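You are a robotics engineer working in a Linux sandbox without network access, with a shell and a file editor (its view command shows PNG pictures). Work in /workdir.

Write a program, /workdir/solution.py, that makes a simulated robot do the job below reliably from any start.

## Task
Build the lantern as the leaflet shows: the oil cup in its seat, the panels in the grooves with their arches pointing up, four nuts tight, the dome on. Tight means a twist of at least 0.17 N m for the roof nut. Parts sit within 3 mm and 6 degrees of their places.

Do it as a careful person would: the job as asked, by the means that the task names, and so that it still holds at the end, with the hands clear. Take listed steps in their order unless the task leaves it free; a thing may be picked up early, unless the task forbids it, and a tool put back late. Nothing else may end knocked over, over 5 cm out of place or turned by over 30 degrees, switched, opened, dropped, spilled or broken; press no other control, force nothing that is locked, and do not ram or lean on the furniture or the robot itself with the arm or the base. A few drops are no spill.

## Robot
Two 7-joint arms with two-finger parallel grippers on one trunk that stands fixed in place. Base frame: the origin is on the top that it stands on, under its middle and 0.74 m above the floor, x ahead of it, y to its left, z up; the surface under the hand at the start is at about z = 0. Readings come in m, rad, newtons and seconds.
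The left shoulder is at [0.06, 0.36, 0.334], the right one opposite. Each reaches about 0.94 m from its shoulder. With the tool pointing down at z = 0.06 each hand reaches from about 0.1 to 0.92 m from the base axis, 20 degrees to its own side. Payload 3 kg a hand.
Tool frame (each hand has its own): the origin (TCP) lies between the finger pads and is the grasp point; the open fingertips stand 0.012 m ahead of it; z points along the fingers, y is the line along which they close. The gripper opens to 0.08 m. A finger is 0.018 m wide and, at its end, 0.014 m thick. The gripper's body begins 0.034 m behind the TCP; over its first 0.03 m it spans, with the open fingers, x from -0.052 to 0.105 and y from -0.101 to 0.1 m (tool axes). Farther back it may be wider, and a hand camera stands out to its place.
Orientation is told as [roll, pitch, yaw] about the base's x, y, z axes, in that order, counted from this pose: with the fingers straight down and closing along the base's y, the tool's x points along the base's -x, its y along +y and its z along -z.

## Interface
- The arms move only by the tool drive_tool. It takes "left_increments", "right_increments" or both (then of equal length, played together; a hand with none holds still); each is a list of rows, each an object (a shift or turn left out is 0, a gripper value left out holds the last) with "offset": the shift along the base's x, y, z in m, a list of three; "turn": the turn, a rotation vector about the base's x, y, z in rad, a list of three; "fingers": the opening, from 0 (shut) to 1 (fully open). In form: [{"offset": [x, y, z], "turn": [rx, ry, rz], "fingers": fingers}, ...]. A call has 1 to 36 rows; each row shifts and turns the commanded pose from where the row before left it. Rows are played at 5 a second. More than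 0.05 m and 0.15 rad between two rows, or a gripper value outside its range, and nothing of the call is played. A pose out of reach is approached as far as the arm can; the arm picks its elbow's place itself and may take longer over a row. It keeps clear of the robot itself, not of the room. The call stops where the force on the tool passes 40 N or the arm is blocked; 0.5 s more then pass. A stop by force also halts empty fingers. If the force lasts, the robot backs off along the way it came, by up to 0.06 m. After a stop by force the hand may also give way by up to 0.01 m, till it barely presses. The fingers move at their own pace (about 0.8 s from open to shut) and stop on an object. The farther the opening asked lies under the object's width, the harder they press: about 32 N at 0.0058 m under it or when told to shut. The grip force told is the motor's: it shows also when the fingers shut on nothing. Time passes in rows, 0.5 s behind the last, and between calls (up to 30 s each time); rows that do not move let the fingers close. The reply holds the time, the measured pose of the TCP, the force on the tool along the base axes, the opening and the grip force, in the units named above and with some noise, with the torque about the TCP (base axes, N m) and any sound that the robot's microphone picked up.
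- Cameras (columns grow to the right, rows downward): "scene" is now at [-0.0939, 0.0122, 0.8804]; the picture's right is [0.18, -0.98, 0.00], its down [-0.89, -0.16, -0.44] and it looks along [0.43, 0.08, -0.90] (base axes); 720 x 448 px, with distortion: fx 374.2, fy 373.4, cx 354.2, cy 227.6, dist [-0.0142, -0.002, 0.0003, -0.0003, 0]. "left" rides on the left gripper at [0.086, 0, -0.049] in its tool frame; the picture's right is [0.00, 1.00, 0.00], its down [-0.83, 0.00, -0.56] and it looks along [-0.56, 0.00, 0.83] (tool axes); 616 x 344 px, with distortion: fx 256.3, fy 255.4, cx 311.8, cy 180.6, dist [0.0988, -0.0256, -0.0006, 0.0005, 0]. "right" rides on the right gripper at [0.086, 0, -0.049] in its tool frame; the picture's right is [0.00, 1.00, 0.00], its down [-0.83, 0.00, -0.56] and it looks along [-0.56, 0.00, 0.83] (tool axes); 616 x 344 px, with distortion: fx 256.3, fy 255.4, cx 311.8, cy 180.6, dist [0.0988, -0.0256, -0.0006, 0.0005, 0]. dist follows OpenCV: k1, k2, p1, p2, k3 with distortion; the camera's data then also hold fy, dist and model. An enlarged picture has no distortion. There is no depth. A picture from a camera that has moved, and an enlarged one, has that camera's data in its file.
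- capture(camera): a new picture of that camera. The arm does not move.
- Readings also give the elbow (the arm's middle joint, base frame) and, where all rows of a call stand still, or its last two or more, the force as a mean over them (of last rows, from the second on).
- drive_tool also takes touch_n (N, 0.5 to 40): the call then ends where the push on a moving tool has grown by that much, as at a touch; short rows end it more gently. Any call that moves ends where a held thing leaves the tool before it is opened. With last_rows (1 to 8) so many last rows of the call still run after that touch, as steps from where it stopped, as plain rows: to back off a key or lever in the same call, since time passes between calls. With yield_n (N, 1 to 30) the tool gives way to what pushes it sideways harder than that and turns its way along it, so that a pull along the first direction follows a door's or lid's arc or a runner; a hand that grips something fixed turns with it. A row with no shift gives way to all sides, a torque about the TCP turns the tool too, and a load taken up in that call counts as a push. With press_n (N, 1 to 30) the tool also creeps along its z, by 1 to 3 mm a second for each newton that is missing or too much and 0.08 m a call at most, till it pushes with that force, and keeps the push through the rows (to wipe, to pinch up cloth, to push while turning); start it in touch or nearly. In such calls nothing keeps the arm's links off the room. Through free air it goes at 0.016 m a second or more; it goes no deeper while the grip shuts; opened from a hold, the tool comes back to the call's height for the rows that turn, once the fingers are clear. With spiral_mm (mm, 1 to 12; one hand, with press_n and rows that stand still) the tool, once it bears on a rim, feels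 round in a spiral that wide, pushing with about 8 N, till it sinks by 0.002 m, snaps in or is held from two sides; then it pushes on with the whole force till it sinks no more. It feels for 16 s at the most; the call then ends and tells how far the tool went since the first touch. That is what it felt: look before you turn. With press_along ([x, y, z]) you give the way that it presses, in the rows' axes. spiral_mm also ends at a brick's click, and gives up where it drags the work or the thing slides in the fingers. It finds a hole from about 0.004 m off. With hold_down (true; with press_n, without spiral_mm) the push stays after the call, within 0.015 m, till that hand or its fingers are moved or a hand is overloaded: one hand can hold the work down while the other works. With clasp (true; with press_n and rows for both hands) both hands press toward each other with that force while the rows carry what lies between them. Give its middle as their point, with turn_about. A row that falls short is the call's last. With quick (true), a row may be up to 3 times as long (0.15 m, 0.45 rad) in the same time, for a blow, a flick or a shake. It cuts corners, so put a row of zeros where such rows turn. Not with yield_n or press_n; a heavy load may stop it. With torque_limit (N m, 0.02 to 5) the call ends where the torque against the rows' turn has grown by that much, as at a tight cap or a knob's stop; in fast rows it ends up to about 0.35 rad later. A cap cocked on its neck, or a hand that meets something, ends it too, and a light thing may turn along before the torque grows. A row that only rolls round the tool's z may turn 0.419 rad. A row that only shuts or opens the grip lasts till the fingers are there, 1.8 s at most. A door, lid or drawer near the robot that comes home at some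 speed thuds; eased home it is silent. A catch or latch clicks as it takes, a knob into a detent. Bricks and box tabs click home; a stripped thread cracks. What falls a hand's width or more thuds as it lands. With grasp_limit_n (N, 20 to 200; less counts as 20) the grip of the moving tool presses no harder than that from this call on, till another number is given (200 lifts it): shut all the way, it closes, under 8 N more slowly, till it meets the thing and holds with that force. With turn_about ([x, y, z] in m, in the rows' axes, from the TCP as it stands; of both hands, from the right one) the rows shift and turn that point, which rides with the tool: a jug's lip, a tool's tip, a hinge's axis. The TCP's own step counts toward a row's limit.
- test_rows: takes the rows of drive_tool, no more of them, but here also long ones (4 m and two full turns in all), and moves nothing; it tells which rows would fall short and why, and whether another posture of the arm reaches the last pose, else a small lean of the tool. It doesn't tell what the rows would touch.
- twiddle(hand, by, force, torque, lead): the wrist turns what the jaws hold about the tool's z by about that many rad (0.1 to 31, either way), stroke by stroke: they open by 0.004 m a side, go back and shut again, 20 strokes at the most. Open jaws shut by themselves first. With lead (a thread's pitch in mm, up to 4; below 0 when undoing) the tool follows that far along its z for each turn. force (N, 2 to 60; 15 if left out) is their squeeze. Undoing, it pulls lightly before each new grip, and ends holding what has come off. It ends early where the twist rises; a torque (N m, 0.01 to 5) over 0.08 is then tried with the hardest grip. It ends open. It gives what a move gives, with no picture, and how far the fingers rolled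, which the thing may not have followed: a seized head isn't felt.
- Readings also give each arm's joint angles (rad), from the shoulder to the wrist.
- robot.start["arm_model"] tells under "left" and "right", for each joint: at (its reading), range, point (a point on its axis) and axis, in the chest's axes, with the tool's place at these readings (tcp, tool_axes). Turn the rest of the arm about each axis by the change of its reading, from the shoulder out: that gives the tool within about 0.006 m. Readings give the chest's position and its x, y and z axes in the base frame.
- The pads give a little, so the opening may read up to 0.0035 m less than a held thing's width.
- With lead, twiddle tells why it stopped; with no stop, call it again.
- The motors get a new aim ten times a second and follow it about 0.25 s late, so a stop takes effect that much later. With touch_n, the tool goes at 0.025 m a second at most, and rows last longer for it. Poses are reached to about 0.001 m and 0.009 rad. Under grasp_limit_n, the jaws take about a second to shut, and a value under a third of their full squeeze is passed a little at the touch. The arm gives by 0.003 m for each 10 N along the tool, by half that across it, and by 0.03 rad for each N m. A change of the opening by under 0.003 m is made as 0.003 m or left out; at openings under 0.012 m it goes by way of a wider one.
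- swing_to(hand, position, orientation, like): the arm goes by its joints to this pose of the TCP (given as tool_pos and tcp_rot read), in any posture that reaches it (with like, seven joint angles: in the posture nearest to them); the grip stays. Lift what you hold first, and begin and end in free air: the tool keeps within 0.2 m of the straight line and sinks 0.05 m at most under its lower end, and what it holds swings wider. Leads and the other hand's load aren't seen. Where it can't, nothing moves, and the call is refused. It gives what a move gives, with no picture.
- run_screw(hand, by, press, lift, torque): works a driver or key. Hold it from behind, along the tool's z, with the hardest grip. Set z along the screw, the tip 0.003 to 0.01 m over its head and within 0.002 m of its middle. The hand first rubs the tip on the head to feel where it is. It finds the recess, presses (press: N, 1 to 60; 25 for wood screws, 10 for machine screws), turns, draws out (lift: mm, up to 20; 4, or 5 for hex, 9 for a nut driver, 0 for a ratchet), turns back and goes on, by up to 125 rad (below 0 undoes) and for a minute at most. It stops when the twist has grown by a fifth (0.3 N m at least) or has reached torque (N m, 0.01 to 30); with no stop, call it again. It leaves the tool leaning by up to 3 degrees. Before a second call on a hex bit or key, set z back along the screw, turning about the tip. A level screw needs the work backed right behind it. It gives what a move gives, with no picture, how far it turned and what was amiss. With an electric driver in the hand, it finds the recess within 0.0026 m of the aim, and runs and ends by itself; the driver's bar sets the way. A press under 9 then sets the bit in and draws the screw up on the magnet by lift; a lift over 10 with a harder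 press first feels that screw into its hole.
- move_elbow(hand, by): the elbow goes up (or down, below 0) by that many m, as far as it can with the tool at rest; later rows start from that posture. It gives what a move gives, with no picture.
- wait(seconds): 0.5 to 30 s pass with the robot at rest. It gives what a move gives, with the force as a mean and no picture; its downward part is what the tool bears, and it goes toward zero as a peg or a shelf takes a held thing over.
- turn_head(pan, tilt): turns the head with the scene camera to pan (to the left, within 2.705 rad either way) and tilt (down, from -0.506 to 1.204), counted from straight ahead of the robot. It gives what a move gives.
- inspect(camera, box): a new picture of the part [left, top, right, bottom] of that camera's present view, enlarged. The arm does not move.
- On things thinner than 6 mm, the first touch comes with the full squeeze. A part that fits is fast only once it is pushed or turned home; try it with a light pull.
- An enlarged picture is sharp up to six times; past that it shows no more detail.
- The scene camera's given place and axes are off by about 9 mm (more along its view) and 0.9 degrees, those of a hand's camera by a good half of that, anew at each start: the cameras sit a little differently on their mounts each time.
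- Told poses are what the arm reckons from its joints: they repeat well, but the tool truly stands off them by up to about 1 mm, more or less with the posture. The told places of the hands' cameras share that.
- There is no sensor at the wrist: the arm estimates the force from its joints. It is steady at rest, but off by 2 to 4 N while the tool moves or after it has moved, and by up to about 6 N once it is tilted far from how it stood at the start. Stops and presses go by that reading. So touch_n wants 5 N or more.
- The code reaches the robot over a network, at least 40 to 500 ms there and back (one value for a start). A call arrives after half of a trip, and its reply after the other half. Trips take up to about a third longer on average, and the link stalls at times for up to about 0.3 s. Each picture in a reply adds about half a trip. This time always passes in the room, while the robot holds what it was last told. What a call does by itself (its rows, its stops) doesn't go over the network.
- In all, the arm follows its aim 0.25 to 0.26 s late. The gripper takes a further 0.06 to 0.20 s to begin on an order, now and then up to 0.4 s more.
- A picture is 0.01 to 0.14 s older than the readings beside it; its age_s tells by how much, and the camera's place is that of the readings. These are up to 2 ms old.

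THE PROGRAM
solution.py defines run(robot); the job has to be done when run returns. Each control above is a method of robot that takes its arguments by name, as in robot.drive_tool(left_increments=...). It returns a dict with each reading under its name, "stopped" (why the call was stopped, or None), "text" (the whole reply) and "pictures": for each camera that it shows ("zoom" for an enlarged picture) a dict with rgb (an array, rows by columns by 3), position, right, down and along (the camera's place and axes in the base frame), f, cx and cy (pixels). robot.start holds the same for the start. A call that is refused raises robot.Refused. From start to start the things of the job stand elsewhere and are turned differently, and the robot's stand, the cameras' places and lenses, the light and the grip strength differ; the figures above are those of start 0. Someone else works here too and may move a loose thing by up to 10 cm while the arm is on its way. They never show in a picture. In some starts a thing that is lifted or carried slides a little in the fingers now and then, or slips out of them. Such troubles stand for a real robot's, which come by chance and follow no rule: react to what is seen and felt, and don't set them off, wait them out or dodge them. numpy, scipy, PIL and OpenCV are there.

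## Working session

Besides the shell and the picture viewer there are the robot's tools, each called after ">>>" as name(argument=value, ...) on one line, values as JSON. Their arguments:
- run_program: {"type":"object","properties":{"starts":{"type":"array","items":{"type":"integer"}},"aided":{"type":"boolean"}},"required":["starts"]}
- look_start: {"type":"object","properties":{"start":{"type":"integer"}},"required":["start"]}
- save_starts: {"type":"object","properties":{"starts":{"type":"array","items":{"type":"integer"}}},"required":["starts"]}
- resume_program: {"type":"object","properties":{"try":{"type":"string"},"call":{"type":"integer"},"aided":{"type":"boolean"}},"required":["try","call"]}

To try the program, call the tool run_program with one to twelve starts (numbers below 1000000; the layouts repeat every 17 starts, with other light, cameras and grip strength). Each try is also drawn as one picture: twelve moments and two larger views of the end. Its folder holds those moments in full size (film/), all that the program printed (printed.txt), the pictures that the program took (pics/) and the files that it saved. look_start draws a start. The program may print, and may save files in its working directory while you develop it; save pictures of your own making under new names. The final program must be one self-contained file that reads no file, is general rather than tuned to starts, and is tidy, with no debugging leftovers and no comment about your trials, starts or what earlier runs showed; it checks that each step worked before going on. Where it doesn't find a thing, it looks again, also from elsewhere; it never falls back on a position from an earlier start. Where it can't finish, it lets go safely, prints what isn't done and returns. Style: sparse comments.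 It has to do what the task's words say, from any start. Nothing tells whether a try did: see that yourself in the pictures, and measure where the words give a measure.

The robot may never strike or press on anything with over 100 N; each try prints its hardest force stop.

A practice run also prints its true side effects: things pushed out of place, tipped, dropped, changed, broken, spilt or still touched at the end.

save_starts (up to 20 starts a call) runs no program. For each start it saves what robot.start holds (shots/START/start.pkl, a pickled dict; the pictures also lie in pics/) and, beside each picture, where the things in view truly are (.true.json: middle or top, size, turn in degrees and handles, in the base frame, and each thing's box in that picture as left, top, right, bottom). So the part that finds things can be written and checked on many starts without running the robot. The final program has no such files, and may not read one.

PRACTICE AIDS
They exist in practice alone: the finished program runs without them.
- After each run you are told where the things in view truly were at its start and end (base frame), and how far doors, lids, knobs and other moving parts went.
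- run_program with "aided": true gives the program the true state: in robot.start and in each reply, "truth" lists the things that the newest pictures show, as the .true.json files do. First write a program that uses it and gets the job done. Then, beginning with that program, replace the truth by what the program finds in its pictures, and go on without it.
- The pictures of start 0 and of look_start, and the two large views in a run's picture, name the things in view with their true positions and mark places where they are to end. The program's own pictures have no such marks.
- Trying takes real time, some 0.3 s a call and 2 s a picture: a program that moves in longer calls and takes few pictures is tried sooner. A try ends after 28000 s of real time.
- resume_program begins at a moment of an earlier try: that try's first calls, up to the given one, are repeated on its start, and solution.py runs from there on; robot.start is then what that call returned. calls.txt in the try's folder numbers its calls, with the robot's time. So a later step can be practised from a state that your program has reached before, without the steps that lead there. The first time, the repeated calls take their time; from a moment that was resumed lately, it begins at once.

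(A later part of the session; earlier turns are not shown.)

```bash
cd /workdir; cat src/c_vision.py
```

```text
# ---------------------------------------------------------------- vision

def blur(image, sigma):
    return cv2.GaussianBlur(image, (0, 0), sigma)


def grow(mask, pixels):
    size = 2 * int(abs(pixels)) + 1
    disc = cv2.getStructuringElement(cv2.MORPH_ELLIPSE, (size, size))
    return (cv2.dilate if pixels > 0 else cv2.erode)(mask.astype(np.uint8), disc) > 0


def spread_over(sizes, count):
    """Even samples of pieces of these sizes: each one's piece, and how far along it it lies."""
    marks = (np.arange(count) + 0.5) * sizes.sum() / max(count, 1)
    index, part = np.divmod(np.interp(marks, np.r_[0, np.cumsum(sizes)], np.arange(len(sizes) + 1)), 1)
    return index.astype(int), part


class View:
    """An enlarged (and so undistorted) picture with the pose of its camera."""

    def __init__(self, picture, mount=SAME):
        self.pose = frame(picture['position'], [picture[axis] for axis in ('right', 'down', 'along')]) @ mount
        self.focal = picture['f']
        self.centre = np.array([picture['cx'], picture['cy']]) - 0.5
        self.size = np.array(picture['rgb'].shape[1::-1])
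        self.rgb = picture['rgb'].astype(np.float32)
        self.image = np.sqrt(blur(self.rgb, 0.8) + 8)
        self.fingers, self.wood, self.grains = [], np.zeros(2), {}

    def project(self, points):
        local = (points - self.pose[:3, 3]) @ self.pose[:3, :3]
        return local[..., :2] / np.maximum(local[..., 2:], 0.01) * self.focal + self.centre

    def ground(self, pixels, z=0.):
        rays = np.insert((pixels - self.centre) / self.focal, 2, 1, -1) @ self.pose[:3, :3].T
        return self.pose[:3, 3] + rays * (z - self.pose[2, 3]) / np.minimum(rays[..., 2:], -1e-3)

    def shows(self, pixels, border=4):
        return np.all((pixels > border) & (pixels < self.size - 1 - border), -1)

    def scale(self, point):
        """Pixels to the metre at that point."""
        return self.focal / max((point - self.pose[:3, 3]) @ self.pose[:3, 2], 0.01)

    def outline(self, things, scale=1., pad=0):
        """Mask of what the things cover."""
        mask = np.zeros(np.round(self.size[::-1] * scale).astype(int) + 2 * pad, np.uint8)
        for thing in things:
            pose = thing.pose
            for piece in thing.shape.pieces:
                pixels = (np.clip(self.project(apply(pose, piece)), -5000, 5000) + 0.5) * scale - 0.5 + pad
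                cv2.fillConvexPoly(mask, cv2.convexHull((8 * pixels).astype(np.int32)), 1, shift=3)
        return mask > 0

    def tints(self):
        level = np.log(blur(self.rgb, 1.) + 10)
        return level[..., :2] - level[..., 1:]

    def masks(self):
        """Where the picture shows brass or pale wood, and where the dark table."""
        red, yellow = np.moveaxis(self.tints() - self.wood, 2, 0)
        brass = yellow - 0.8 * red > 0.13
        brass &= yellow > 0
        glint = self.rgb.min(2) > 200
        brass |= glint & grow(brass, 6)
        return brass, ~brass & (red > -0.13)

    def grain(self, sigma):
        """Direction of the picture's edges as cosine and sine of twice the angle."""
        if not self.grains:
            dx, dy = (cv2.Sobel(self.image, -1, *order, scale=1 / 8) for order in ((1, 0), (0, 1)))
            xx, yy, xy = (dx * dx).mean(2), (dy * dy).mean(2), (dx * dy).mean(2)
            self.grains[0] = np.dstack([xx - yy, 2 * xy]) / (xx + yy + 0.04)[..., None]
        if sigma not in self.grains:
            self.grains[sigma] = blur(self.grains[0], sigma)
        return self.grains[sigma]

    def hidden(self, points, things):
        eye, hidden = self.pose[:3, 3], np.zeros(len(points), bool)
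        for thing in things + self.fingers:
            back = inv(thing.pose)
            start, rays = apply(back, eye), (points - eye) @ back[:3, :3].T
            for planes in thing.shape.planes:
                slope = rays @ planes[:, :3].T
                cut = -(planes[:, :3] @ start + planes[:, 3] + 0.15 * MM) / np.where(slope == 0, 1e-12, slope)
                hidden |= np.where(slope < 0, cut, 0).max(1) < np.where(slope >= 0, cut, 1).min(1)
        return hidden

    def contour(self, things, others=(), count=500):
        """Points on the visible edges of the things, and the edges' directions."""
        ends = []
        for thing in things:
            pose, edges = thing.pose, thing.shape.edges
            sight = apply(inv(pose), self.pose[:3, 3]) - edges[:, 0]
            front = np.einsum('ekd,ed->ek', edges[:, 2:], sight) > 0
            ends.append(apply(pose, edges[np.where(thing.shape.sharp, front.any(1), front.sum(1) == 1), :2]))
        points, ways = self.dots(np.vstack(ends), 4 * count)
        seen = np.flatnonzero(~self.hidden(points, list(things) + list(others)))
        seen = seen[::len(seen) // count + 1]
        return points[seen], ways[seen]

    def dots(self, ends, count):
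        lengths = norm(np.diff(self.project(ends), axis=1)[:, 0], axis=1).clip(1e-6, 2000)
        index, part = spread_over(lengths, int(lengths.sum() / 2.5))
        start, end = ends[index].swapaxes(0, 1)
        points = start + part[:, None] * (end - start)
        keep = np.flatnonzero(self.shows(self.project(points)))
        keep = keep[::len(keep) // count + 1]
        return points[keep], unit(end - start)[keep]

    def motion(self, points, ways, axes, spread):
        """Pixels, edge normals and how the pixels move with each of the six freedoms."""
        pixels, local = self.project(points), apply(inv(axes), points)
        moves = [np.tile(axis, (len(points), 1)) for axis in np.eye(3)] + [np.cross(axis, local) for axis in np.eye(3)]
        rates = [(self.project(points + 1e-5 * move @ axes[:3, :3].T) - pixels) * 1e5 for move in moves]
        normals = unit(self.project(points + 1e-5 * ways) - pixels) @ [[0, -1], [1, 0]]
        return pixels, normals, np.stack(rates, 2) * spread

    def search(self, pixels, normals, rates):
        """The move within the spread that lays most of the contour on edges of its direction."""
        pixels, normals, rates = (part[::len(pixels) // 200 + 1] for part in (pixels, normals, rates))
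        twice = np.c_[normals[:, 0] ** 2 - normals[:, 1] ** 2, 2 * normals.prod(1)].astype(np.float32)
        span = np.sqrt(np.mean(np.einsum('nd,ndk->nk', normals, rates) ** 2, 0)) + 1e-9
        moves = np.vstack([np.zeros(6), RANDOM.uniform(-1, 1, (2500, 6))])
        for sigma in (6, 3, 1.5, 1):
            if sigma > 1 and sigma > span.max() / 4:
                continue
            for _ in range(2):
                spots = (pixels + (moves @ rates.reshape(-1, 6).T).reshape(len(moves), -1, 2)).astype(np.float32)
                score = np.einsum('mnd,nd->m', cv2.remap(self.grain(sigma), spots, None, cv2.INTER_LINEAR), twice)
                best = moves[np.argsort(-score * (1 - 0.02 * np.sum(moves ** 2, 1)))[:40]]
                jitter = RANDOM.normal(size=(800, 6)) * np.minimum(0.7 * sigma / span, 0.3)
                moves = np.vstack([best, np.clip(np.tile(best, (20, 1)) + jitter, -1, 1)])
        return moves[0]

    def snap(self, pixels, normals, window):
        """Distance along each normal to the picture's edge, and that edge's weight."""
        steps = np.arange(-window - 1, window + 1.1, 0.5)
        line = pixels[:, None] + steps[:, None] * normals[:, None]
        side = (normals @ [[0, 1], [-1, 0]])[:, None]
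        values = sum(cv2.remap(self.image, (line + k * side).astype(np.float32), None, cv2.INTER_LINEAR,
                               borderMode=cv2.BORDER_REPLICATE) for k in (-1.5, 0, 1.5)) / 3
        slope = np.sqrt(np.mean((values[:, 2:] - values[:, :-2]) ** 2, 2))
        before, here, after = slope[:, :-2], slope[:, 1:-1], slope[:, 2:]
        peaks = here * ((here >= before) & (here >= after))
        at = np.arange(len(pixels)), np.argmax(peaks * np.exp(-(steps[2:-2] / window) ** 2), 1)
        fine = (before - after)[at] / np.minimum((before + after - 2 * here)[at], -1e-6)
        return steps[2:-2][at[1]] + 0.25 * np.clip(fine, -1, 1), peaks[at] ** 2 / (peaks[at] ** 2 + 0.02)

    def align(self, points, ways, axes, spread, search=True):
        """The move that lays a contour on the picture, and the share of it that finds an edge.

        The spread bounds the shifts along and the turns about the given axes.
        """
        if len(points) < 30:
            return SAME, 0.
        state = self.search(*self.motion(points, ways, axes, spread)) if search else np.zeros(6)
        grain = max(1., 0.15 * MM * self.scale(points.mean(0)))
        for window in (3, 3, 2, 2, 2, 0):
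            move = axes @ shift(*(state * spread)[:3]) @ spin(*(state * spread)[3:]) @ inv(axes)
            if window:
                pixels, normals, rates = self.motion(apply(move, points), ways @ move[:3, :3].T, axes, spread)
                error, weight = self.snap(pixels, normals, window * grain)
                weight = weight * self.shows(pixels) * np.exp(-(error / (0.7 * window * grain)) ** 2)
                rows = np.einsum('nd,ndk->nk', normals, rates)
                prior = 20 * grain ** 2
                state = state + np.linalg.solve(rows.T * weight @ rows + prior * np.eye(6),
                                                rows.T @ (weight * error) - prior * state)
        return move, float(weight.mean())

    def fit(self, thing, axes, spread, others=(), whole=True):
        """Moves the thing to where the picture shows it; tells how well it fits there."""
        things = thing.family() if whole else [thing]
        others = [other for other in others if other not in things]
        for search in (True, False):
            move, support = self.align(*self.contour(things, others), axes, np.array(spread), search)
            thing.move(move @ thing.pose)
            axes = move @ axes
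        return support

    def evidence(self, known):
        """1 where the picture shows a part that is not a known one, -1 where the table, else 0."""
        brass, table = self.masks()
        margin = 2 + 0.003 * self.scale(self.ground(self.size / 2))
        return (brass & ~grow(self.outline(known), margin)) - table.astype(np.float32) * ~self.outline(self.fingers)

    def blobs(self, known):
        """Bounds, middle and size in square metres of the unexplained things on the table."""
        evidence = self.evidence(known)
        count, labels, stats, middles = cv2.connectedComponentsWithStats(grow(evidence > 0, 1).astype(np.uint8))
        for label in 1 + np.argsort(-stats[1:, 4]):
            area = stats[label, 4] / self.scale(self.ground(middles[label], 0.015)) ** 2
            around = grow(labels == label, 6) & ~grow(labels == label, 2) if area > 2e-4 else None
            if around is not None and np.mean(evidence[around] < 0) > 0.35:
                yield np.array([stats[label, :2], stats[label, :2] + stats[label, 2:4]]), middles[label], area

    def match(self, thing, middle, evidence, scale, pad):
        """Slides a thing over the table to where its outline covers the most of a blob."""
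        centre = cloud(thing.family()).mean(0)
        for _ in range(2):
            step = self.ground(middle, centre[2]) - centre
            thing.move(shift(*step) @ thing.pose)
            centre = centre + step
            mask = self.outline(thing.family(), scale, pad)
            left, top, width, height = cv2.boundingRect(grow(mask, 3).astype(np.uint8))
            if not mask.any():
                return -np.inf
            stencil = (1.5 * mask - 0.5 * grow(mask, 3))[top:top + height, left:left + width]
            score = cv2.matchTemplate(evidence, stencil.astype(np.float32), cv2.TM_CCORR)
            rows, columns = np.indices(score.shape)
            score[np.hypot(rows - top, columns - left) > 40] = -np.inf
            _, best, _, (column, row) = cv2.minMaxLoc(score)
            middle = middle + np.array([column - left, row - top]) / scale
        thing.move(shift(*(self.ground(middle, centre[2]) - centre)) @ thing.pose)
        return best

    def identify(self, middle, wanted, known):
        """Which of the wanted things a blob shows best, and its pose; None if it shows none."""
        evidence, pad = self.evidence(known), 40
        scale = min(1., 550 / self.scale(self.ground(middle, 0.015)))
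        small = np.pad(cv2.resize(evidence, None, fx=scale, fy=scale, interpolation=cv2.INTER_AREA), pad)
        found = []
        for thing in {thing.kind: thing for thing in wanted}.values():
            before = thing.pose
            for rest in [SAME] * (thing.kind not in MARKS) + [LYING['nut']] * (thing.kind == 'nut'):
                tried, period = [], 360 if thing.load or rest is not SAME else 90 * (thing.kind not in ROUND)
                for yaw in np.arange(0, period or 1, 15):
                    thing.move(spin(z=yaw * DEG) @ rest)
                    tried.append((self.match(thing, middle, small, scale, pad), thing.pose))
                for _, pose in sorted(tried, key=lambda pair: -pair[0])[:2]:
                    thing.move(pose)
                    mask, whole = self.outline(thing.family()), self.shows(self.project(cloud(thing.family())), -15).all()
                    if whole and evidence[mask].sum() > 0.4 * mask.sum():
                        axes = shift(*cloud([thing]).mean(0))
                        support = self.fit(thing, axes, [0.008, 0.008, 0, 0, 0, 0.25 * bool(period)], known)
                        mask = self.outline(thing.family())
                        around = evidence[grow(mask, 5 / scale) & ~grow(mask, 2 / scale)]
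                        merit = support * evidence[mask].mean() * np.mean(around <= 0)
                        found.append((merit * np.sqrt(mask.sum()) * (merit > 0.33), thing, thing.pose, merit, support))
            thing.move(before)
        self.found = found
        best = max(found, key=lambda entry: entry[0], default=(0,))
        return best[1:3] if best[0] > 0 else None


class Search:
    """Finds a fallen part, however it lies, in several views of one place."""

    def __init__(self, views, thing, known):
        self.views, self.thing, self.known, self.maps = views, thing, known, []
        shape = thing.shape
        self.middle = (shape.points.min(0) + shape.points.max(0)) / 2
        lengths = norm(shape.edges[:, 1] - shape.edges[:, 0], axis=1)
        index, part = spread_over(lengths, 400 if thing.kind in ROUND else 80)
        edges, self.sharp = shape.edges[index].astype(np.float32), shape.sharp[index] & (thing.kind not in ('nut', 'dome'))
        self.points = (edges[:, 0] + part[:, None] * (edges[:, 1] - edges[:, 0]) - self.middle).astype(np.float32)
        self.ways, self.normals = unit(edges[:, 1] - edges[:, 0]), edges[:, 2:]
        hull = ConvexHull(shape.points)
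        corners = shape.points[hull.simplices] - self.middle
        index, _ = spread_over(norm(np.cross(*(corners[:, 1:] - corners[:, :1]).swapaxes(0, 1)), axis=1), 120)
        self.skin = np.einsum('nk,nkd->nd', RANDOM.dirichlet([1, 1, 1], len(index)), corners[index]).astype(np.float32)
        self.facing = hull.equations[index, :3].astype(np.float32)
        for view in views:
            pixels = 0.004 * view.scale(view.ground(view.size / 2))
            explained = np.zeros(view.size[::-1], bool)
            explained[tuple(view.project(view.contour(known, count=4000)[0]).round().astype(int).T[::-1])] = True
            explained = grow(explained, 0.3 * pixels + 1) | grow(view.outline(view.fingers), pixels)
            evidence, (brass, _) = view.evidence(known), view.masks()
            body = np.minimum(1.5 * evidence, -0.5 * ~(brass | view.outline(known + view.fingers)))
            body[grow(grow(evidence > 0, 0.6 * pixels), -0.6 * pixels)] = 1
            self.maps.append((np.dstack([view.grain(0) * ~explained[..., None], body]).astype(np.float32), explained))

    def score(self, axes, middles, sigma):
        """How well edges and body agree with the pictures, blurred by sigma, for many poses."""
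        total, some = 0, slice(None, None, 1 + 2 * (sigma > 0.0045 and len(self.points) > 100))
        for view, (image, _) in zip(self.views, self.maps):
            pixels = max(1., sigma * view.scale(middles.mean(0)))
            turn = (axes.swapaxes(1, 2) @ view.pose[:3, :3]).astype(np.float32)
            place = ((middles - view.pose[:3, 3]) @ view.pose[:3, :3]).astype(np.float32)[:, None]

            def sample(points, layers, outside=0):
                local = points @ turn + place
                flat = local[..., :2] / np.maximum(local[..., 2:], 0.01)
                spots = (flat * view.focal + view.centre).astype(np.float32)
                return flat, cv2.remap(layers, spots, None, cv2.INTER_LINEAR, borderValue=outside)

            points = self.points[some]
            flat, values = sample(points, blur(image[..., :2], pixels) * np.float32(0.8 * pixels))
            ways = self.ways[some] @ turn
            dx, dy = np.moveaxis(ways[..., :2] - flat * ways[..., 2:], 2, 0)
            eye = -(place @ turn.swapaxes(1, 2))[:, 0]
            a, b = (eye @ normal.T > np.sum(normal * points, 1) for normal in self.normals[some].swapaxes(0, 1))
            length = np.hypot(dx, dy) + 1e-6
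            seen = np.where(self.sharp[some], a | b, a ^ b) * length
            agree = ((dy * dy - dx * dx) * values[..., 0] - 2 * dx * dy * values[..., 1]) / length ** 2
            total += np.sum(seen * agree.clip(-1, 1), 1) / (seen.sum(1) + 1)
            covered = sample(self.skin, blur(image[..., 2], 0.6 * pixels), -0.5)[1]
            total += 2 * np.mean(covered * np.abs(unit(eye) @ self.facing.T), 1)
        return total

    def likely_spots(self, spot, count, doubt):
        """Places near the spot where the views show something new, or, with the weight doubt, can't tell."""
        spots = np.r_[spot[:2], 0] + RANDOM.normal(0, 0.06, (60000, 3))
        spots[:, 2], weights = abs(spots[:, 2]), 1e-9
        for view, (image, _) in zip(self.views, self.maps):
            pixels = view.project(spots)
            columns, rows = np.clip(pixels, 0, view.size - 1).astype(int).T
            weights *= np.interp(image[rows, columns, 2], [-1, 0, 1], [0.003, doubt, 1]) * (0.02 + view.shows(pixels))
        return RANDOM.choice(spots, count, p=weights / weights.sum()) + RANDOM.normal(0, 0.004, (count, 3))

    def scatter(self, middles, boxes):
        """Random ways to lie at these places, on the table or on other things."""
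        count, rests = len(middles), np.array(RESTS[self.thing.kind])[:, :3, :3]
        spreads = RANDOM.choice([0, 0.1, 0.3, 1.2], count)[:, None]
        axes = (Rotation.from_rotvec(RANDOM.uniform(0, 2 * np.pi, (count, 1)) * [0, 0, 1])
                * Rotation.from_rotvec(spreads * RANDOM.normal(size=(count, 3)))).as_matrix() @ RANDOM.choice(rests, count)
        points = self.skin[::3] @ axes.swapaxes(1, 2) + middles[:, None]
        rises = height(points, boxes) - points[..., 2]
        lowest = rises[np.arange(count), points[..., 2].argmin(1)]
        return axes, middles + np.outer(np.where(np.arange(count) % 2, lowest, rises.max(1)), [0, 0, 1])

    def candidates(self, spot, boxes):
        """A few distinct poses that fit the pictures."""
        found, levers = [], np.sqrt(np.sum(self.points ** 2, 1)[:, None] - self.points ** 2).max(0)
        for doubt in (0.01, 0.1, 1):
            axes, middles = self.scatter(self.likely_spots(spot, 12000, doubt), boxes)
            for sigma in MM * np.array([6, 5, 4, 3, 2.5, 2, 1.5, 1.2, 1, 0.8]):
                sunk = np.maximum(-(self.points @ axes[:, 2].T + middles[:, 2]).min(0) - 0.002, 0)
                order = np.argsort(100 * sunk - self.score(axes, middles, sigma))
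                niches = np.c_[middles / 0.012, 1.5 * axes[:, :, 2]].round()[order]
                best = order[np.sort(np.unique(niches, axis=0, return_index=True)[1])[:int(1.5e4 * sigma)]]
                leaders = [frame(middles[k], axes[k].T) @ shift(*-self.middle) for k in best[:4]]
                best = np.tile(np.r_[best, order[:15]], (30, 1))
                steps = sigma * RANDOM.normal(size=(*best.shape, 6)) * RANDOM.uniform(0.2, 1.5, (*best.shape, 1))
                steps[0] = 0
                best, steps = best.ravel(), steps.reshape(-1, 6)
                axes = axes[best] @ Rotation.from_rotvec(steps[:, 3:] / levers).as_matrix()
                middles = middles[best] + steps[:, :3]
            found += leaders
        return found

    def merit(self, pose, play):
        """Fits the part within this play of a pose; tells how well the pictures show it there."""
        thing, turn = self.thing, play / np.abs(self.points).max()
        thing.move(pose)
        for view in self.views * 2:
            spread = np.array([play] * 3 + [turn] * 2 + [turn * (thing.kind not in ROUND)])
            move, _ = view.align(*view.contour([thing], self.known, 250), thing.pose @ shift(*self.middle), spread, False)
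            thing.move(move @ thing.pose)
        weights, covered, union = [np.zeros(60)], 0, 30
        for view, (image, explained) in zip(self.views, self.maps):
            points, ways = view.contour([thing], self.known, 2000)
            if len(points):
                pixels, normals, _ = view.motion(points, ways, SAME, np.zeros(6))
                error, weight = view.snap(pixels, normals, 2)
                fresh = ~explained[tuple(pixels.round().astype(int).T[::-1])]
                weights.append((weight * np.exp(-(error / 1.5) ** 2))[fresh])
                mask = view.outline([thing])
                near = grow(mask, 0.008 * view.scale(thing.pose[:3, 3]))
                covered += image[..., 2][mask].sum()
                union += np.sum(mask | near & (image[..., 2] > 0))
        self.parts = np.concatenate(weights).mean(), covered / union
        return np.concatenate(weights).mean() + 0.5 * covered / union + 0.1 * (resting(thing) is not None)


def turn_right_way(views, thing, known):
    """Swaps head and foot of a post or panel if its marks say so; tells whether they did."""
    kind, flips = MARKS[thing.kind]
    others, supports = [other for other in known if other is not thing], []
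    for flip in flips:
        marks = Thing(kind, thing.pose @ flip)
        supports.append(sum(view.align(*view.contour([marks], others + [thing]), marks.pose,
                                       MM * np.array([0.5, 0.5, 1, 0, 0, 0]))[1] for view in views))
    thing.move(thing.pose @ flips[np.argmax(supports)])
    return np.argmax(supports) > 0
```

```bash
cd /workdir; cat src/d_arm.py src/e_cell.py
```

```text
# ---------------------------------------------------------------- arms

REST = np.array([0, -0.75, 0, 2., 0, np.pi - 1.25, 0])
# The most that each joint turns in one swing.
PACES = np.array([1, 1, 1, 1.2, 1.2, 1.2, 3])


def hand_balls(opening):
    """Balls (x, y, z, radius) that fill the hand in the tool frame; the fingers come first."""
    half = opening / MM / 2
    balls = [(x, side * (half + out), z, r) for side in (-1, 1)
             for x, out, z, r in ((-2, 7, 4.5, 7.5), (2, 7, 4.5, 7.5), (0, 9, -8, 9), (0, 16, -24, 11))]
    balls += [(0, y, -53, 19) for y in range(-84, 85, 21)] + [(0, y, -76, 31) for y in range(-72, 73, 36)]
    balls += [(93, 0, -63, 14), (70, 0, -74, 20), (42, 0, -76, 22), (-37, 0, -61, 18)]
    return MM * np.array(balls)


def filling(thing):
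    """Balls (x, y, z, radius) that fill a part in its own frame."""
    balls = []
    for x, y, _, low, high in thing.shape.bulk:
        half = np.array([x, y, (high - low) / 2])
        radius = np.clip(half.min(), 0.008, 0.015)
        spans = [np.linspace(-1, 1, 1 + int(np.ceil(h / 0.012))) * h for h in np.maximum(half - radius, 0)]
        balls += [(*at + [0, 0, (low + high) / 2], radius) for at in np.stack(np.meshgrid(*spans), -1).reshape(-1, 3)]
    return np.array(balls)


def placed(poses, balls):
    return balls[:, :3] @ np.swapaxes(poses[..., :3, :3], -1, -2) + poses[..., None, :3, 3]


class Chain:
    """Kinematics of an arm, for many postures at once."""

    def __init__(self, model, chest):
        self.zero = np.array(model['at'])
        self.low, self.high = np.transpose(model['range'])
        self.points, self.axes = np.add(model['point'], chest), unit(np.array(model['axis']))
        self.tip = frame(np.add(model['tcp'], chest), model['tool_axes'])
        self.cross = np.cross(np.eye(3), self.axes[:, None])
        self.mirror = np.sign(self.axes[0, 2]) ** np.arange(1, 8)
        (_, shoulder, _, elbow, wrist, _, flange), a = self.points, self.axes * self.mirror[:, None]
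        balls = [(0, shoulder + s * a[1], 0.062) for s in (-0.07, 0, 0.07)]
        balls += [(2, shoulder + s * a[2], 0.062) for s in (0.1, 0.18, 0.25)]
        balls += [(3, elbow + s * a[3], 0.06) for s in (-0.055, 0, 0.055)]
        balls += [(4, wrist - s * a[4] + t * a[5], r) for s, t, r in
                  ((0.3, 0, 0.062), (0.23, 0, 0.06), (0.15, 0.06, 0.045), (0.08, 0.075, 0.045), (0, 0.075, 0.055))]
        balls += [(5, wrist, 0.056)] + [(5, flange - s * a[6], 0.052) for s in (0.135, 0.09, 0.04)]
        self.link = np.array([ball[0] for ball in balls])
        self.centres = np.array([[*ball[1], 1] for ball in balls])
        self.radii = np.array([ball[2] for ball in balls])

    def links(self, joints):
        angle = (joints - self.zero)[..., None, None]
        turn = np.eye(3) + np.sin(angle) * self.cross + (1 - np.cos(angle)) * (self.cross @ self.cross)
        links = np.tile(SAME, turn.shape[:-2] + (1, 1))
        links[..., :3, :3] = turn
        links[..., :3, 3] = self.points - (turn @ self.points[..., None])[..., 0]
        for k in range(1, 7):
            links[..., k, :, :] = links[..., k - 1, :, :] @ links[..., k, :, :]
        return links

    def tool(self, joints):
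        return self.links(joints)[..., 6, :, :] @ self.tip

    def balls(self, joints):
        return (self.links(joints)[..., self.link, :3, :] @ self.centres[..., None])[..., 0]

    def jacobian(self, joints):
        links = self.links(joints)
        tool = links[:, 6] @ self.tip
        axes = (links[..., :3, :3] @ self.axes[..., None])[..., 0]
        points = (links[..., :3, :3] @ self.points[..., None])[..., 0] + links[..., :3, 3]
        return tool, np.concatenate([np.cross(axes, tool[:, None, :3, 3] - points), 0.3 * axes], 2).swapaxes(1, 2)

    def solve(self, joints, goals, rounds=8):
        """The postures near the given ones that reach the goals, and whether they do."""
        for _ in range(rounds):
            tool, rates = self.jacobian(joints)
            way, turn = gap(tool, goals)
            error = np.c_[way, 0.3 * turn]
            across = rates.swapaxes(1, 2)
            step = (across @ np.linalg.solve(rates @ across + 2e-4 * np.eye(6), error[..., None]))[..., 0]
            step /= np.maximum(1, np.abs(step).max(1, keepdims=True) / 0.5)
            joints = np.clip(joints + step, self.low + 0.05, self.high - 0.05)
        return joints, norm(error, axis=1) < 5e-4

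    def guesses(self, goals):
        """A rough posture for each goal, with the elbow swung at random."""
        joints = np.tile([0, 0.1, 0, 2.1, 0, 0.95, 0], (len(goals), 1))
        way = goals[:, :3, 3] - self.points[1]
        swing = RANDOM.normal(0, 0.8, len(goals))
        joints[:, 0], joints[:, 2] = np.arctan2(way[:, 1], way[:, 0]) + swing, -swing
        joints[:, [1, 4]] += RANDOM.normal(0, 0.4, (len(goals), 2))
        joints *= self.mirror
        tools = self.tool(joints)
        joints[:, 6] = self.mirror[6] * np.sum(gap(tools, goals)[1] * tools[:, :3, 2], 1)
        middle = (self.low[6] + self.high[6]) / 2 + RANDOM.normal(0, 0.4, len(goals))
        joints[:, 6] = (joints[:, 6] - middle + np.pi) % (2 * np.pi) + middle - np.pi
        return np.clip(joints, self.low + 0.1, self.high - 0.1)


class Arm:
    """One arm with its hand and camera."""

    def __init__(self, name, cell):
        self.name, self.cell, self.load = name, cell, []
        self.chain = Chain(cell.readings['arm_model'][name], cell.readings['chest position'])
        self.mount, self.wood, self.barred = SAME, np.zeros(2), []
        self.pinch, self.width, self.patience = None, 0., 0
        self.lens = cell.readings['pictures'][name]
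        self.eye = inv(self.pose) @ View(self.lens).pose

    def reading(self, key):
        return np.array(self.cell.readings[f'{self.name}_{key}'])

    @property
    def pose(self):
        pose = shift(*self.reading('tool_pos'))
        pose[:3, :3] = Rotation.from_euler('xyz', self.reading('tcp_rot')).as_matrix()
        return pose @ FINGERS_DOWN

    @property
    def joints(self):
        return self.reading('joint angles')

    @property
    def opening(self):
        return float(self.reading('opening'))

    def look(self, points=None, margin=0.01):
        """A picture enlarged round the points, or of the whole view."""
        size = np.array(self.lens['rgb'].shape[1::-1])
        low, high = np.zeros(2), size
        if points is not None:
            local = apply(inv(self.pose @ self.eye @ self.mount), points)
            depth = np.maximum(local[:, 2:], 0.02)
            flat = np.vstack([local[:, :2] - margin, local[:, :2] + margin]) / np.vstack([depth, depth])
            pixels = flat * self.lens['f'] + [self.lens['cx'], self.lens['cy']]
            low, high = np.clip([pixels.min(0), pixels.max(0)], 0, size)
            half = size / 2 * np.clip(np.max((high - low) / size), 1 / 6, 1)
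            middle = np.clip((low + high) / 2, half, size - half)
            low, high = middle - half, middle + half
        box = [int(round(edge)) for edge in (*low, *high)]
        view = View(self.cell.call('inspect', camera=self.name, box=box)['pictures']['zoom'], self.mount)
        view.wood = self.wood
        view.fingers = [Thing('finger', self.pose @ side @ shift(y=self.opening / 2)) for side in turns(2)]
        return view

    def calibrate(self):
        """Finds how the camera sits on its mount from its view of the open fingers."""
        self.grip(0.08)
        edges = apply(self.pose, np.vstack([PAD_EDGES, PAD_EDGES * [1, -1, 1]]))
        for _ in range(3):
            view = self.look(edges.reshape(-1, 3), 0.016 if self.mount is SAME else 0.005)
            told = view.pose @ inv(self.mount)
            for spread in np.outer([1, 1 / 2, 1 / 3], [0.01, 0.01, 0.018, 0.03, 0.03, 0.03]):
                move, support = view.align(*view.dots(edges, 500), frame(self.pose[:3, 3], told[:3, :3].T), spread)
                view.pose = inv(move) @ view.pose
            if support > 0.85:
                self.mount = inv(told) @ view.pose
                return
        raise Trouble(f'the {self.name} camera does not show the fingers clearly')

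    def drive(self, rows, **options):
        reply = self.cell.call('drive_tool', **{self.name + '_increments': rows}, **options)
        return reply['stopped']

    def grip(self, opening):
        self.drive([{'fingers': min(1., opening / 0.08)}])

    def go(self, goal, step=0.04, opening=None, touch=None):
        """Moves the tool straight to a pose. With touch, tells whether it met something first."""
        way, turn = gap(self.pose, goal)
        count = int(np.clip(np.ceil(max(norm(way) / step, norm(turn) / 0.13)), 1, 36))
        rows = [{'offset': (way / count).tolist(), 'turn': (turn / count).tolist()} for _ in range(count)]
        if opening is not None:
            rows[0]['fingers'] = min(1., opening / 0.08)
        stopped = self.drive(rows, **({'touch_n': touch} if touch else {}))
        if stopped and touch and 'force' in stopped:
            return True
        way, turn = gap(self.pose, goal)
        if stopped or norm(way) > 0.005 or norm(turn) > 0.04:
            self.barred.append(goal)
            raise Trouble(stopped or f'the {self.name} hand fell short of its goal')
        return False

    def rise(self, height, **options):
        return self.go(shift(z=height) @ self.pose, **options)

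    def swing(self, joints):
        """Goes to a posture by the joints; if that is refused, the tool is driven along the first part of the way."""
        pose = self.chain.tool(joints)
        angles = Rotation.from_matrix((pose @ FINGERS_DOWN)[:3, :3]).as_euler('xyz')
        for between in np.linspace(self.joints, joints, 4)[1:]:
            try:
                stopped = self.cell.call('swing_to', hand=self.name, position=pose[:3, 3].tolist(),
                                         orientation=angles.tolist(), like=joints.tolist())['stopped']
            except Trouble:
                self.go(self.chain.tool(between))
                continue
            apart = norm(self.chain.balls(self.joints) - self.chain.balls(joints), axis=1).max()
            if stopped or apart > 0.06 or abs(self.joints[6] - joints[6]) > 1:
                raise Trouble(stopped or f'the {self.name} arm came to another posture than planned')
            return

    def room(self, joints, boxes, their_joints):
        """Clearances of the arm's balls from the room, from the other arm and from its own upper end."""
        chain, other, hand = self.chain, self.cell.other(self).chain, hand_balls(0.08)
        balls = np.concatenate([chain.balls(joints), placed(chain.tool(joints), hand)], -2)
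        theirs = np.vstack([other.balls(their_joints), placed(other.tool(their_joints), hand)])
        radii, links, ends = np.r_[chain.radii, hand[:, 3]], slice(3, -len(hand)), slice(-len(hand) - 7, None)
        room = np.minimum(distance(balls[..., links, :], boxes), balls[..., links, 2]) - radii[links]
        apart = (cdist(balls.reshape(-1, 3), theirs) - radii).min(1).reshape(balls.shape[:-1]) - radii - 0.02
        own = np.min([norm(balls[..., ends, :] - balls[..., [k], :], axis=-1) for k in range(6)], 0) - 0.062
        own = np.minimum(own, distance(balls[..., ends, :], self.cell.columns)) - radii[ends]
        return np.concatenate([room, apart, own], -1)

    def rate(self, paths, opening, spare=()):
        """Cost of each path of tool poses (inf if it can't be done), and the posture at its last pose."""
        if not len(paths):
            return np.zeros(0), np.zeros((0, 7))
        boxes, hand, chain = self.cell.boxes(spare), hand_balls(opening), self.chain
        spots = placed(paths, hand)
        room = np.minimum(distance(spots, boxes), spots[..., 2]) - hand[:, 3]
        room = np.minimum(room, distance(spots, self.cell.columns) - hand[:, 3] - 0.008)
        room[..., :8] += 0.004 * (spots[..., :8, 2] < 0.03) * (room[..., :8] > 0.002)
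        room = room.min((1, 2))
        costs, postures = np.full(len(paths), np.inf), np.zeros((len(paths), 7))
        free = np.flatnonzero(room > 0.002)
        if not len(free):
            return costs, postures
        tries = int(np.clip(500 // len(free), 8, 60))
        index = np.repeat(free, tries)
        joints = chain.solve(chain.guesses(paths[index, 0]), paths[index, 0], 14)[0]
        worst = np.zeros(len(index))
        for k in range(paths.shape[1]):
            joints, reached = chain.solve(joints, paths[index, k], 6)
            limit = np.minimum(joints - chain.low, chain.high - joints).min(1)
            clear = self.room(joints, boxes, REST).min(1)
            supple = np.linalg.svd(chain.jacobian(joints)[1], compute_uv=False)[:, -1]
            cost = (3 * np.maximum(0.35 - limit, 0) + 15 * np.maximum(0.06 - clear, 0)
                    + 20 * np.maximum(0.09 - supple, 0) + 0.05 * np.sum(joints[:, [2, 4]] ** 2, 1))
            fair = reached & (limit > 0.09) & (clear > 0.01) & (np.abs(joints[:, [2, 4]]).max(1) < 1.7)
            worst = np.maximum(worst, np.where(fair, cost, np.inf))
        worst += 0.03 * np.abs(joints - self.joints)[:, :6].max(1)
        best = np.arange(len(free)) * tries + worst.reshape(-1, tries).argmin(1)
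        costs[free], postures[free] = worst[best] + 40 * np.maximum(0.015 - room[free], 0), joints[best]
        for pose in self.barred:
            apart = np.abs(paths - pose)
            costs += 3 * np.any((apart[..., 3].max(-1) < 0.04) & (apart[..., :3].max((-1, -2)) < 0.25), 1)
        return costs, postures

    def route(self, start, goal):
        """The shortest chain of postures between which hand, load and arm stay clear and the tool nearly upright."""
        chain, boxes, ends = self.chain, self.cell.boxes(), np.array([start, goal])
        balls = np.vstack([hand_balls(self.opening)] + [np.c_[placed(thing.place, filling(thing)), filling(thing)[:, 3]]
                                                        for thing in self.load])

        def room(joints):
            spots = placed(chain.tool(joints), balls)
            return np.c_[np.minimum(distance(spots, boxes + self.cell.columns), spots[..., 2]) - balls[:, 3],
                         self.room(joints, boxes, self.cell.other(self).joints)]

        def clear(joints):
            return np.all(room(joints) > least, 1) & (tilt_of(chain.tool(joints)) < steepest)

        least, steepest = np.minimum(room(ends).min(0) - 0.004, 0.022), tilt_of(chain.tool(ends)).max() + 0.6
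        over = np.vstack([chain.solve(ends, shift(z=up) @ chain.tool(ends))[0] for up in (0.05, 0.13)])
        others = over[2] + RANDOM.uniform(0, 1, (200, 1)) * (over[3] - over[2])
        others += RANDOM.uniform(0, 1, (200, 1)) ** 2 * (REST - others) * [1, 1, 1, 1, 1, 1, 0]
        others += RANDOM.uniform(0, 0.4, (200, 1)) * RANDOM.normal(size=(200, 7))
        others = np.vstack([over, np.clip(others, chain.low + 0.15, chain.high - 0.15)])
        stops = np.vstack([ends, others[clear(others)]])
        lengths, checked = 0.4 + cdist(stops / PACES, stops / PACES), set()
        for _ in range(400):
            before = dijkstra(lengths, indices=1, return_predecessors=True)[1]
            path = [0]
            while path[-1] != 1 and before[0] >= 0:
                path.append(before[path[-1]])
            for a, b in set(zip(path, path[1:])) - checked:
                if clear(np.linspace(stops[a], stops[b], 2 + int(np.abs(stops[b] - stops[a]).max() / 0.04))).all():
                    checked.add((a, b))
                else:
                    lengths[a, b] = lengths[b, a] = np.inf
            if before[0] >= 0 and checked >= set(zip(path, path[1:])):
                return stops[path]
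        raise Trouble(f'no clear way for the {self.name} arm')

    def travel(self, goal):
        """Swings to a posture by a clear route."""
        if np.abs(goal - self.joints).max() > 0.02:
            stops = self.route(self.joints, goal)
            for a, b in zip(stops, stops[1:]):
                for joints in np.linspace(a, b, int(np.ceil(np.max(np.abs(b - a) / PACES))) + 1)[1:]:
                    self.swing(joints)

    def park(self, roll=None):
        self.travel(np.r_[REST[:6], np.clip(self.joints[6], -2.5, 1) if roll is None else roll])


# ---------------------------------------------------------------- the room

ROLLS = -np.pi / 2, 0, -np.pi, np.pi / 2, -2.4, -0.8


class Cell:
    """The robot, the room round it and the parts on the table."""

    def __init__(self, robot):
        self.robot, self.readings = robot, dict(robot.start)
        self.arms = [Arm(name, self) for name in ('left', 'right')]
        self.columns = [(shift(*arm.chain.points[1, :2]), (radius, radius, radius, 0, top))
                        for arm in self.arms for radius, top in ((0.096, 0.22), (0.101, 0.152))]
        self.fixtures, self.leaflet = [], []
        self.grid = np.stack(np.meshgrid(np.arange(0, 1.1, 0.005), np.arange(-1.2, 1.2, 0.005), 0), -1)[:, :, 0]
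        self.bare = np.zeros(self.grid.shape[:2], bool)
        self.things, self.missing = [], []

    def call(self, name, **arguments):
        try:
            reply = getattr(self.robot, name)(**arguments)
        except self.robot.Refused as refusal:
            raise Trouble(f'{name} was refused: {refusal}')
        self.readings.update(reply)
        return reply

    def other(self, arm):
        return self.arms[arm is self.arms[0]]

    def standing(self):
        """All parts whose place is known and that are not in a hand."""
        return [member for thing in self.things if thing.holder is None and thing not in self.missing
                for member in thing.family()]

    def known(self):
        return self.standing() + [thing for arm in self.arms for thing in arm.load]

    def boxes(self, spare=()):
        return self.fixtures + [box for thing in self.standing() if thing not in spare for box in thing.boxes()]

    def survey(self, things):
        """Raises both arms, calibrates their cameras, maps the room and finds the things."""
        self.things, self.missing = list(things), list(things)
        lift = [{'offset': [-0.01, 0, 0.04]}] * 3
        self.call('drive_tool', left_increments=lift, right_increments=lift)
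        for arm in self.arms:
            arm.swing(REST)
        for arm in self.arms:
            arm.calibrate()
        for roll in (0, -np.pi / 2):
            for arm in self.arms:
                arm.park(roll)
                view = arm.look()
                pixels = view.project(self.grid)
                seen = view.shows(pixels) & (norm(self.grid - view.pose[:3, 3], axis=2) < 1.25)
                columns, rows = pixels[seen].round().astype(int).T
                if not roll:
                    x, y, _ = self.grid[seen].T
                    arm.wood = view.wood = np.median(view.tints()[rows, columns][(x < 0.45) & (abs(y) < 0.45)], 0)
                self.bare[seen] |= grow(grow(np.logical_or(*view.masks()), -2), 2)[rows, columns]
                self.scan(arm, view)
        self.map_room()
        if self.missing:
            self.find()

    def map_room(self):
        """Puts walls at the table's far and left edges, and the leaflet where the table is covered."""
        _, labels, stats, _ = cv2.connectedComponentsWithStats(grow(self.bare, -4).astype(np.uint8))
        table = grow(labels == 1 + np.argmax(stats[1:, 4]), 4)
        xs, ys = self.grid[0, :, 0], self.grid[:, 0, 1]
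        self.far, (self.right, self.left) = xs[table.sum(0) > 40].max(), ys[table.sum(1) > 40][[0, -1]]
        self.fixtures = [(shift(self.far + 0.995), (1, 3, 0, -1, 3)), (shift(y=self.left + 1), (3, 1, 0, -1, 3)),
                         (shift(-0.01), (0.06, 0.05, 0.05, 0, 0.9)), (SAME, (0.07, 0.07, 0.07, 0, 0.03))]
        x, y = self.grid[..., 0], self.grid[..., 1]
        covered = ~table & (x > 0.3) & (x < self.far - 0.02) & (y > self.right + 0.02) & (y < self.left - 0.03)
        count, labels, stats, _ = cv2.connectedComponentsWithStats(grow(covered, -5).astype(np.uint8))
        if count > 1:
            covered &= grow(labels == 1 + np.argmax(stats[1:, 4]), 10)
            rows = np.flatnonzero(covered.sum(1) > 3)
            front = np.c_[xs[covered[rows].argmax(1)], ys[rows]]
            near = front[front[:, 1] > front[-1, 1] - 0.3].astype(np.float32)
            dx, dy, x0, y0 = cv2.fitLine(near, cv2.DIST_L1, 0, 1e-3, 1e-3).ravel()
            corner = shift(x0 + (front[-1, 1] - y0) * dx / dy, front[-1, 1]) @ spin(z=-np.arctan(dx / dy))
            self.leaflet = [Thing('leaflet', corner)]
            self.fixtures += [(corner @ shift(0.097, -0.22), (0.102 - 0.024 * k, 0.228, 0, 0, 0.068 * (k + 1)))
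                              for k in range(4)]

    def scan(self, arm, view):
        """Looks closely at each blob of the view that no known part explains."""
        for bounds, middle, area in list(view.blobs(self.known())):
            spot = view.ground(middle, 0.015)
            if not self.missing or not view.shows(bounds, 1).all() or spot[0] < 0 or norm(spot - view.pose[:3, 3]) > 1.1:
                continue
            corners = np.stack(np.meshgrid(*bounds.T), -1).reshape(-1, 2)
            close = arm.look(view.ground(corners, 0.015), 0.025)
            aim = close.project(spot)
            for _ in range(3):
                blobs = [blob for blob in close.blobs(self.known()) if close.shows(blob[0], 1).all()]
                found = blobs and self.missing and close.identify(
                    min(blobs, key=lambda blob: norm(blob[1] - aim))[1], self.missing, self.known())
                if not found:
                    break
                thing, pose = found
                thing.move(pose)
                self.missing.remove(thing)

    def overviews(self, rolls):
        for roll in rolls:
            for arm in self.arms:
                self.other(arm).park()
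                arm.park(roll)
                yield arm, arm.look()

    def find(self):
        """Looks from above, all round, for the things that are missing."""
        for arm, view in self.overviews(ROLLS):
            self.scan(arm, view)
            if not self.missing:
                return

    def clues(self, thing):
        """Places to look for a part at: unexplained blobs, where it was last, where it may be hidden."""
        last = cloud([thing]).mean(0)
        for rolls in (ROLLS[:2], ROLLS[2:]):
            spots = [view.ground(middle, 0.01) for _, view in self.overviews(rolls)
                     for _, middle, _ in view.blobs(self.known() + self.leaflet)]
            spots = [spot for spot in spots if 0 < spot[0] < self.far and self.right < spot[1] < self.left]
            yield from sorted(spots, key=lambda spot: norm(spot - last))[:3]
            yield last
        yield from (other.pose[:3, 3] for other in self.things if other.load or other.kind in RACKED)

    def look_round(self, spot):
        """Up to three views of a place from different sides."""
        top = height(np.r_[spot[:2], 0] + np.insert(0.04 * circle(8), 2, 0, 1), self.boxes()).max().clip(0, 0.15)
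        spot = np.r_[spot[:2], 0.02 + top / 2]
        poses = np.array([shift(*spot) @ yaw @ spin(y=tilt) @ FINGERS_DOWN @ shift(0.56 * far - 0.086, 0, 0.049 - 0.83 * far)
                          for far, tilt in ((0.3, 0), (0.37, 0), (0.33, -0.4)) for yaw in turns(12)])
        sides, tours = unit(poses[:, :2, 0]), []
        for arm in self.arms:
            costs, postures = arm.rate(poses[:, None], 0.08)
            costs, tour = np.minimum(2 * costs + 0.3 * (np.arange(36) // 12), 20), []
            for _ in range(3):
                tour.append((costs.min(), postures[costs.argmin()]))
                costs = costs + 4 * np.maximum(sides @ sides[costs.argmin()], 0) ** 2
            tours.append((sum(cost for cost, _ in tour), arm, [posture for cost, posture in tour if cost < 20]))
        _, arm, postures = min(tours, key=lambda tour: tour[0])
        self.other(arm).park()
        views = []
        for posture in sorted(postures, key=lambda posture: posture[6]):
            try:
                arm.travel(posture)
                views.append(arm.look(spot + np.outer([-1, 1], [0, 0, top / 2]), 0.09))
            except Trouble:
                arm.barred.append(arm.chain.tool(posture))
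        return views
```

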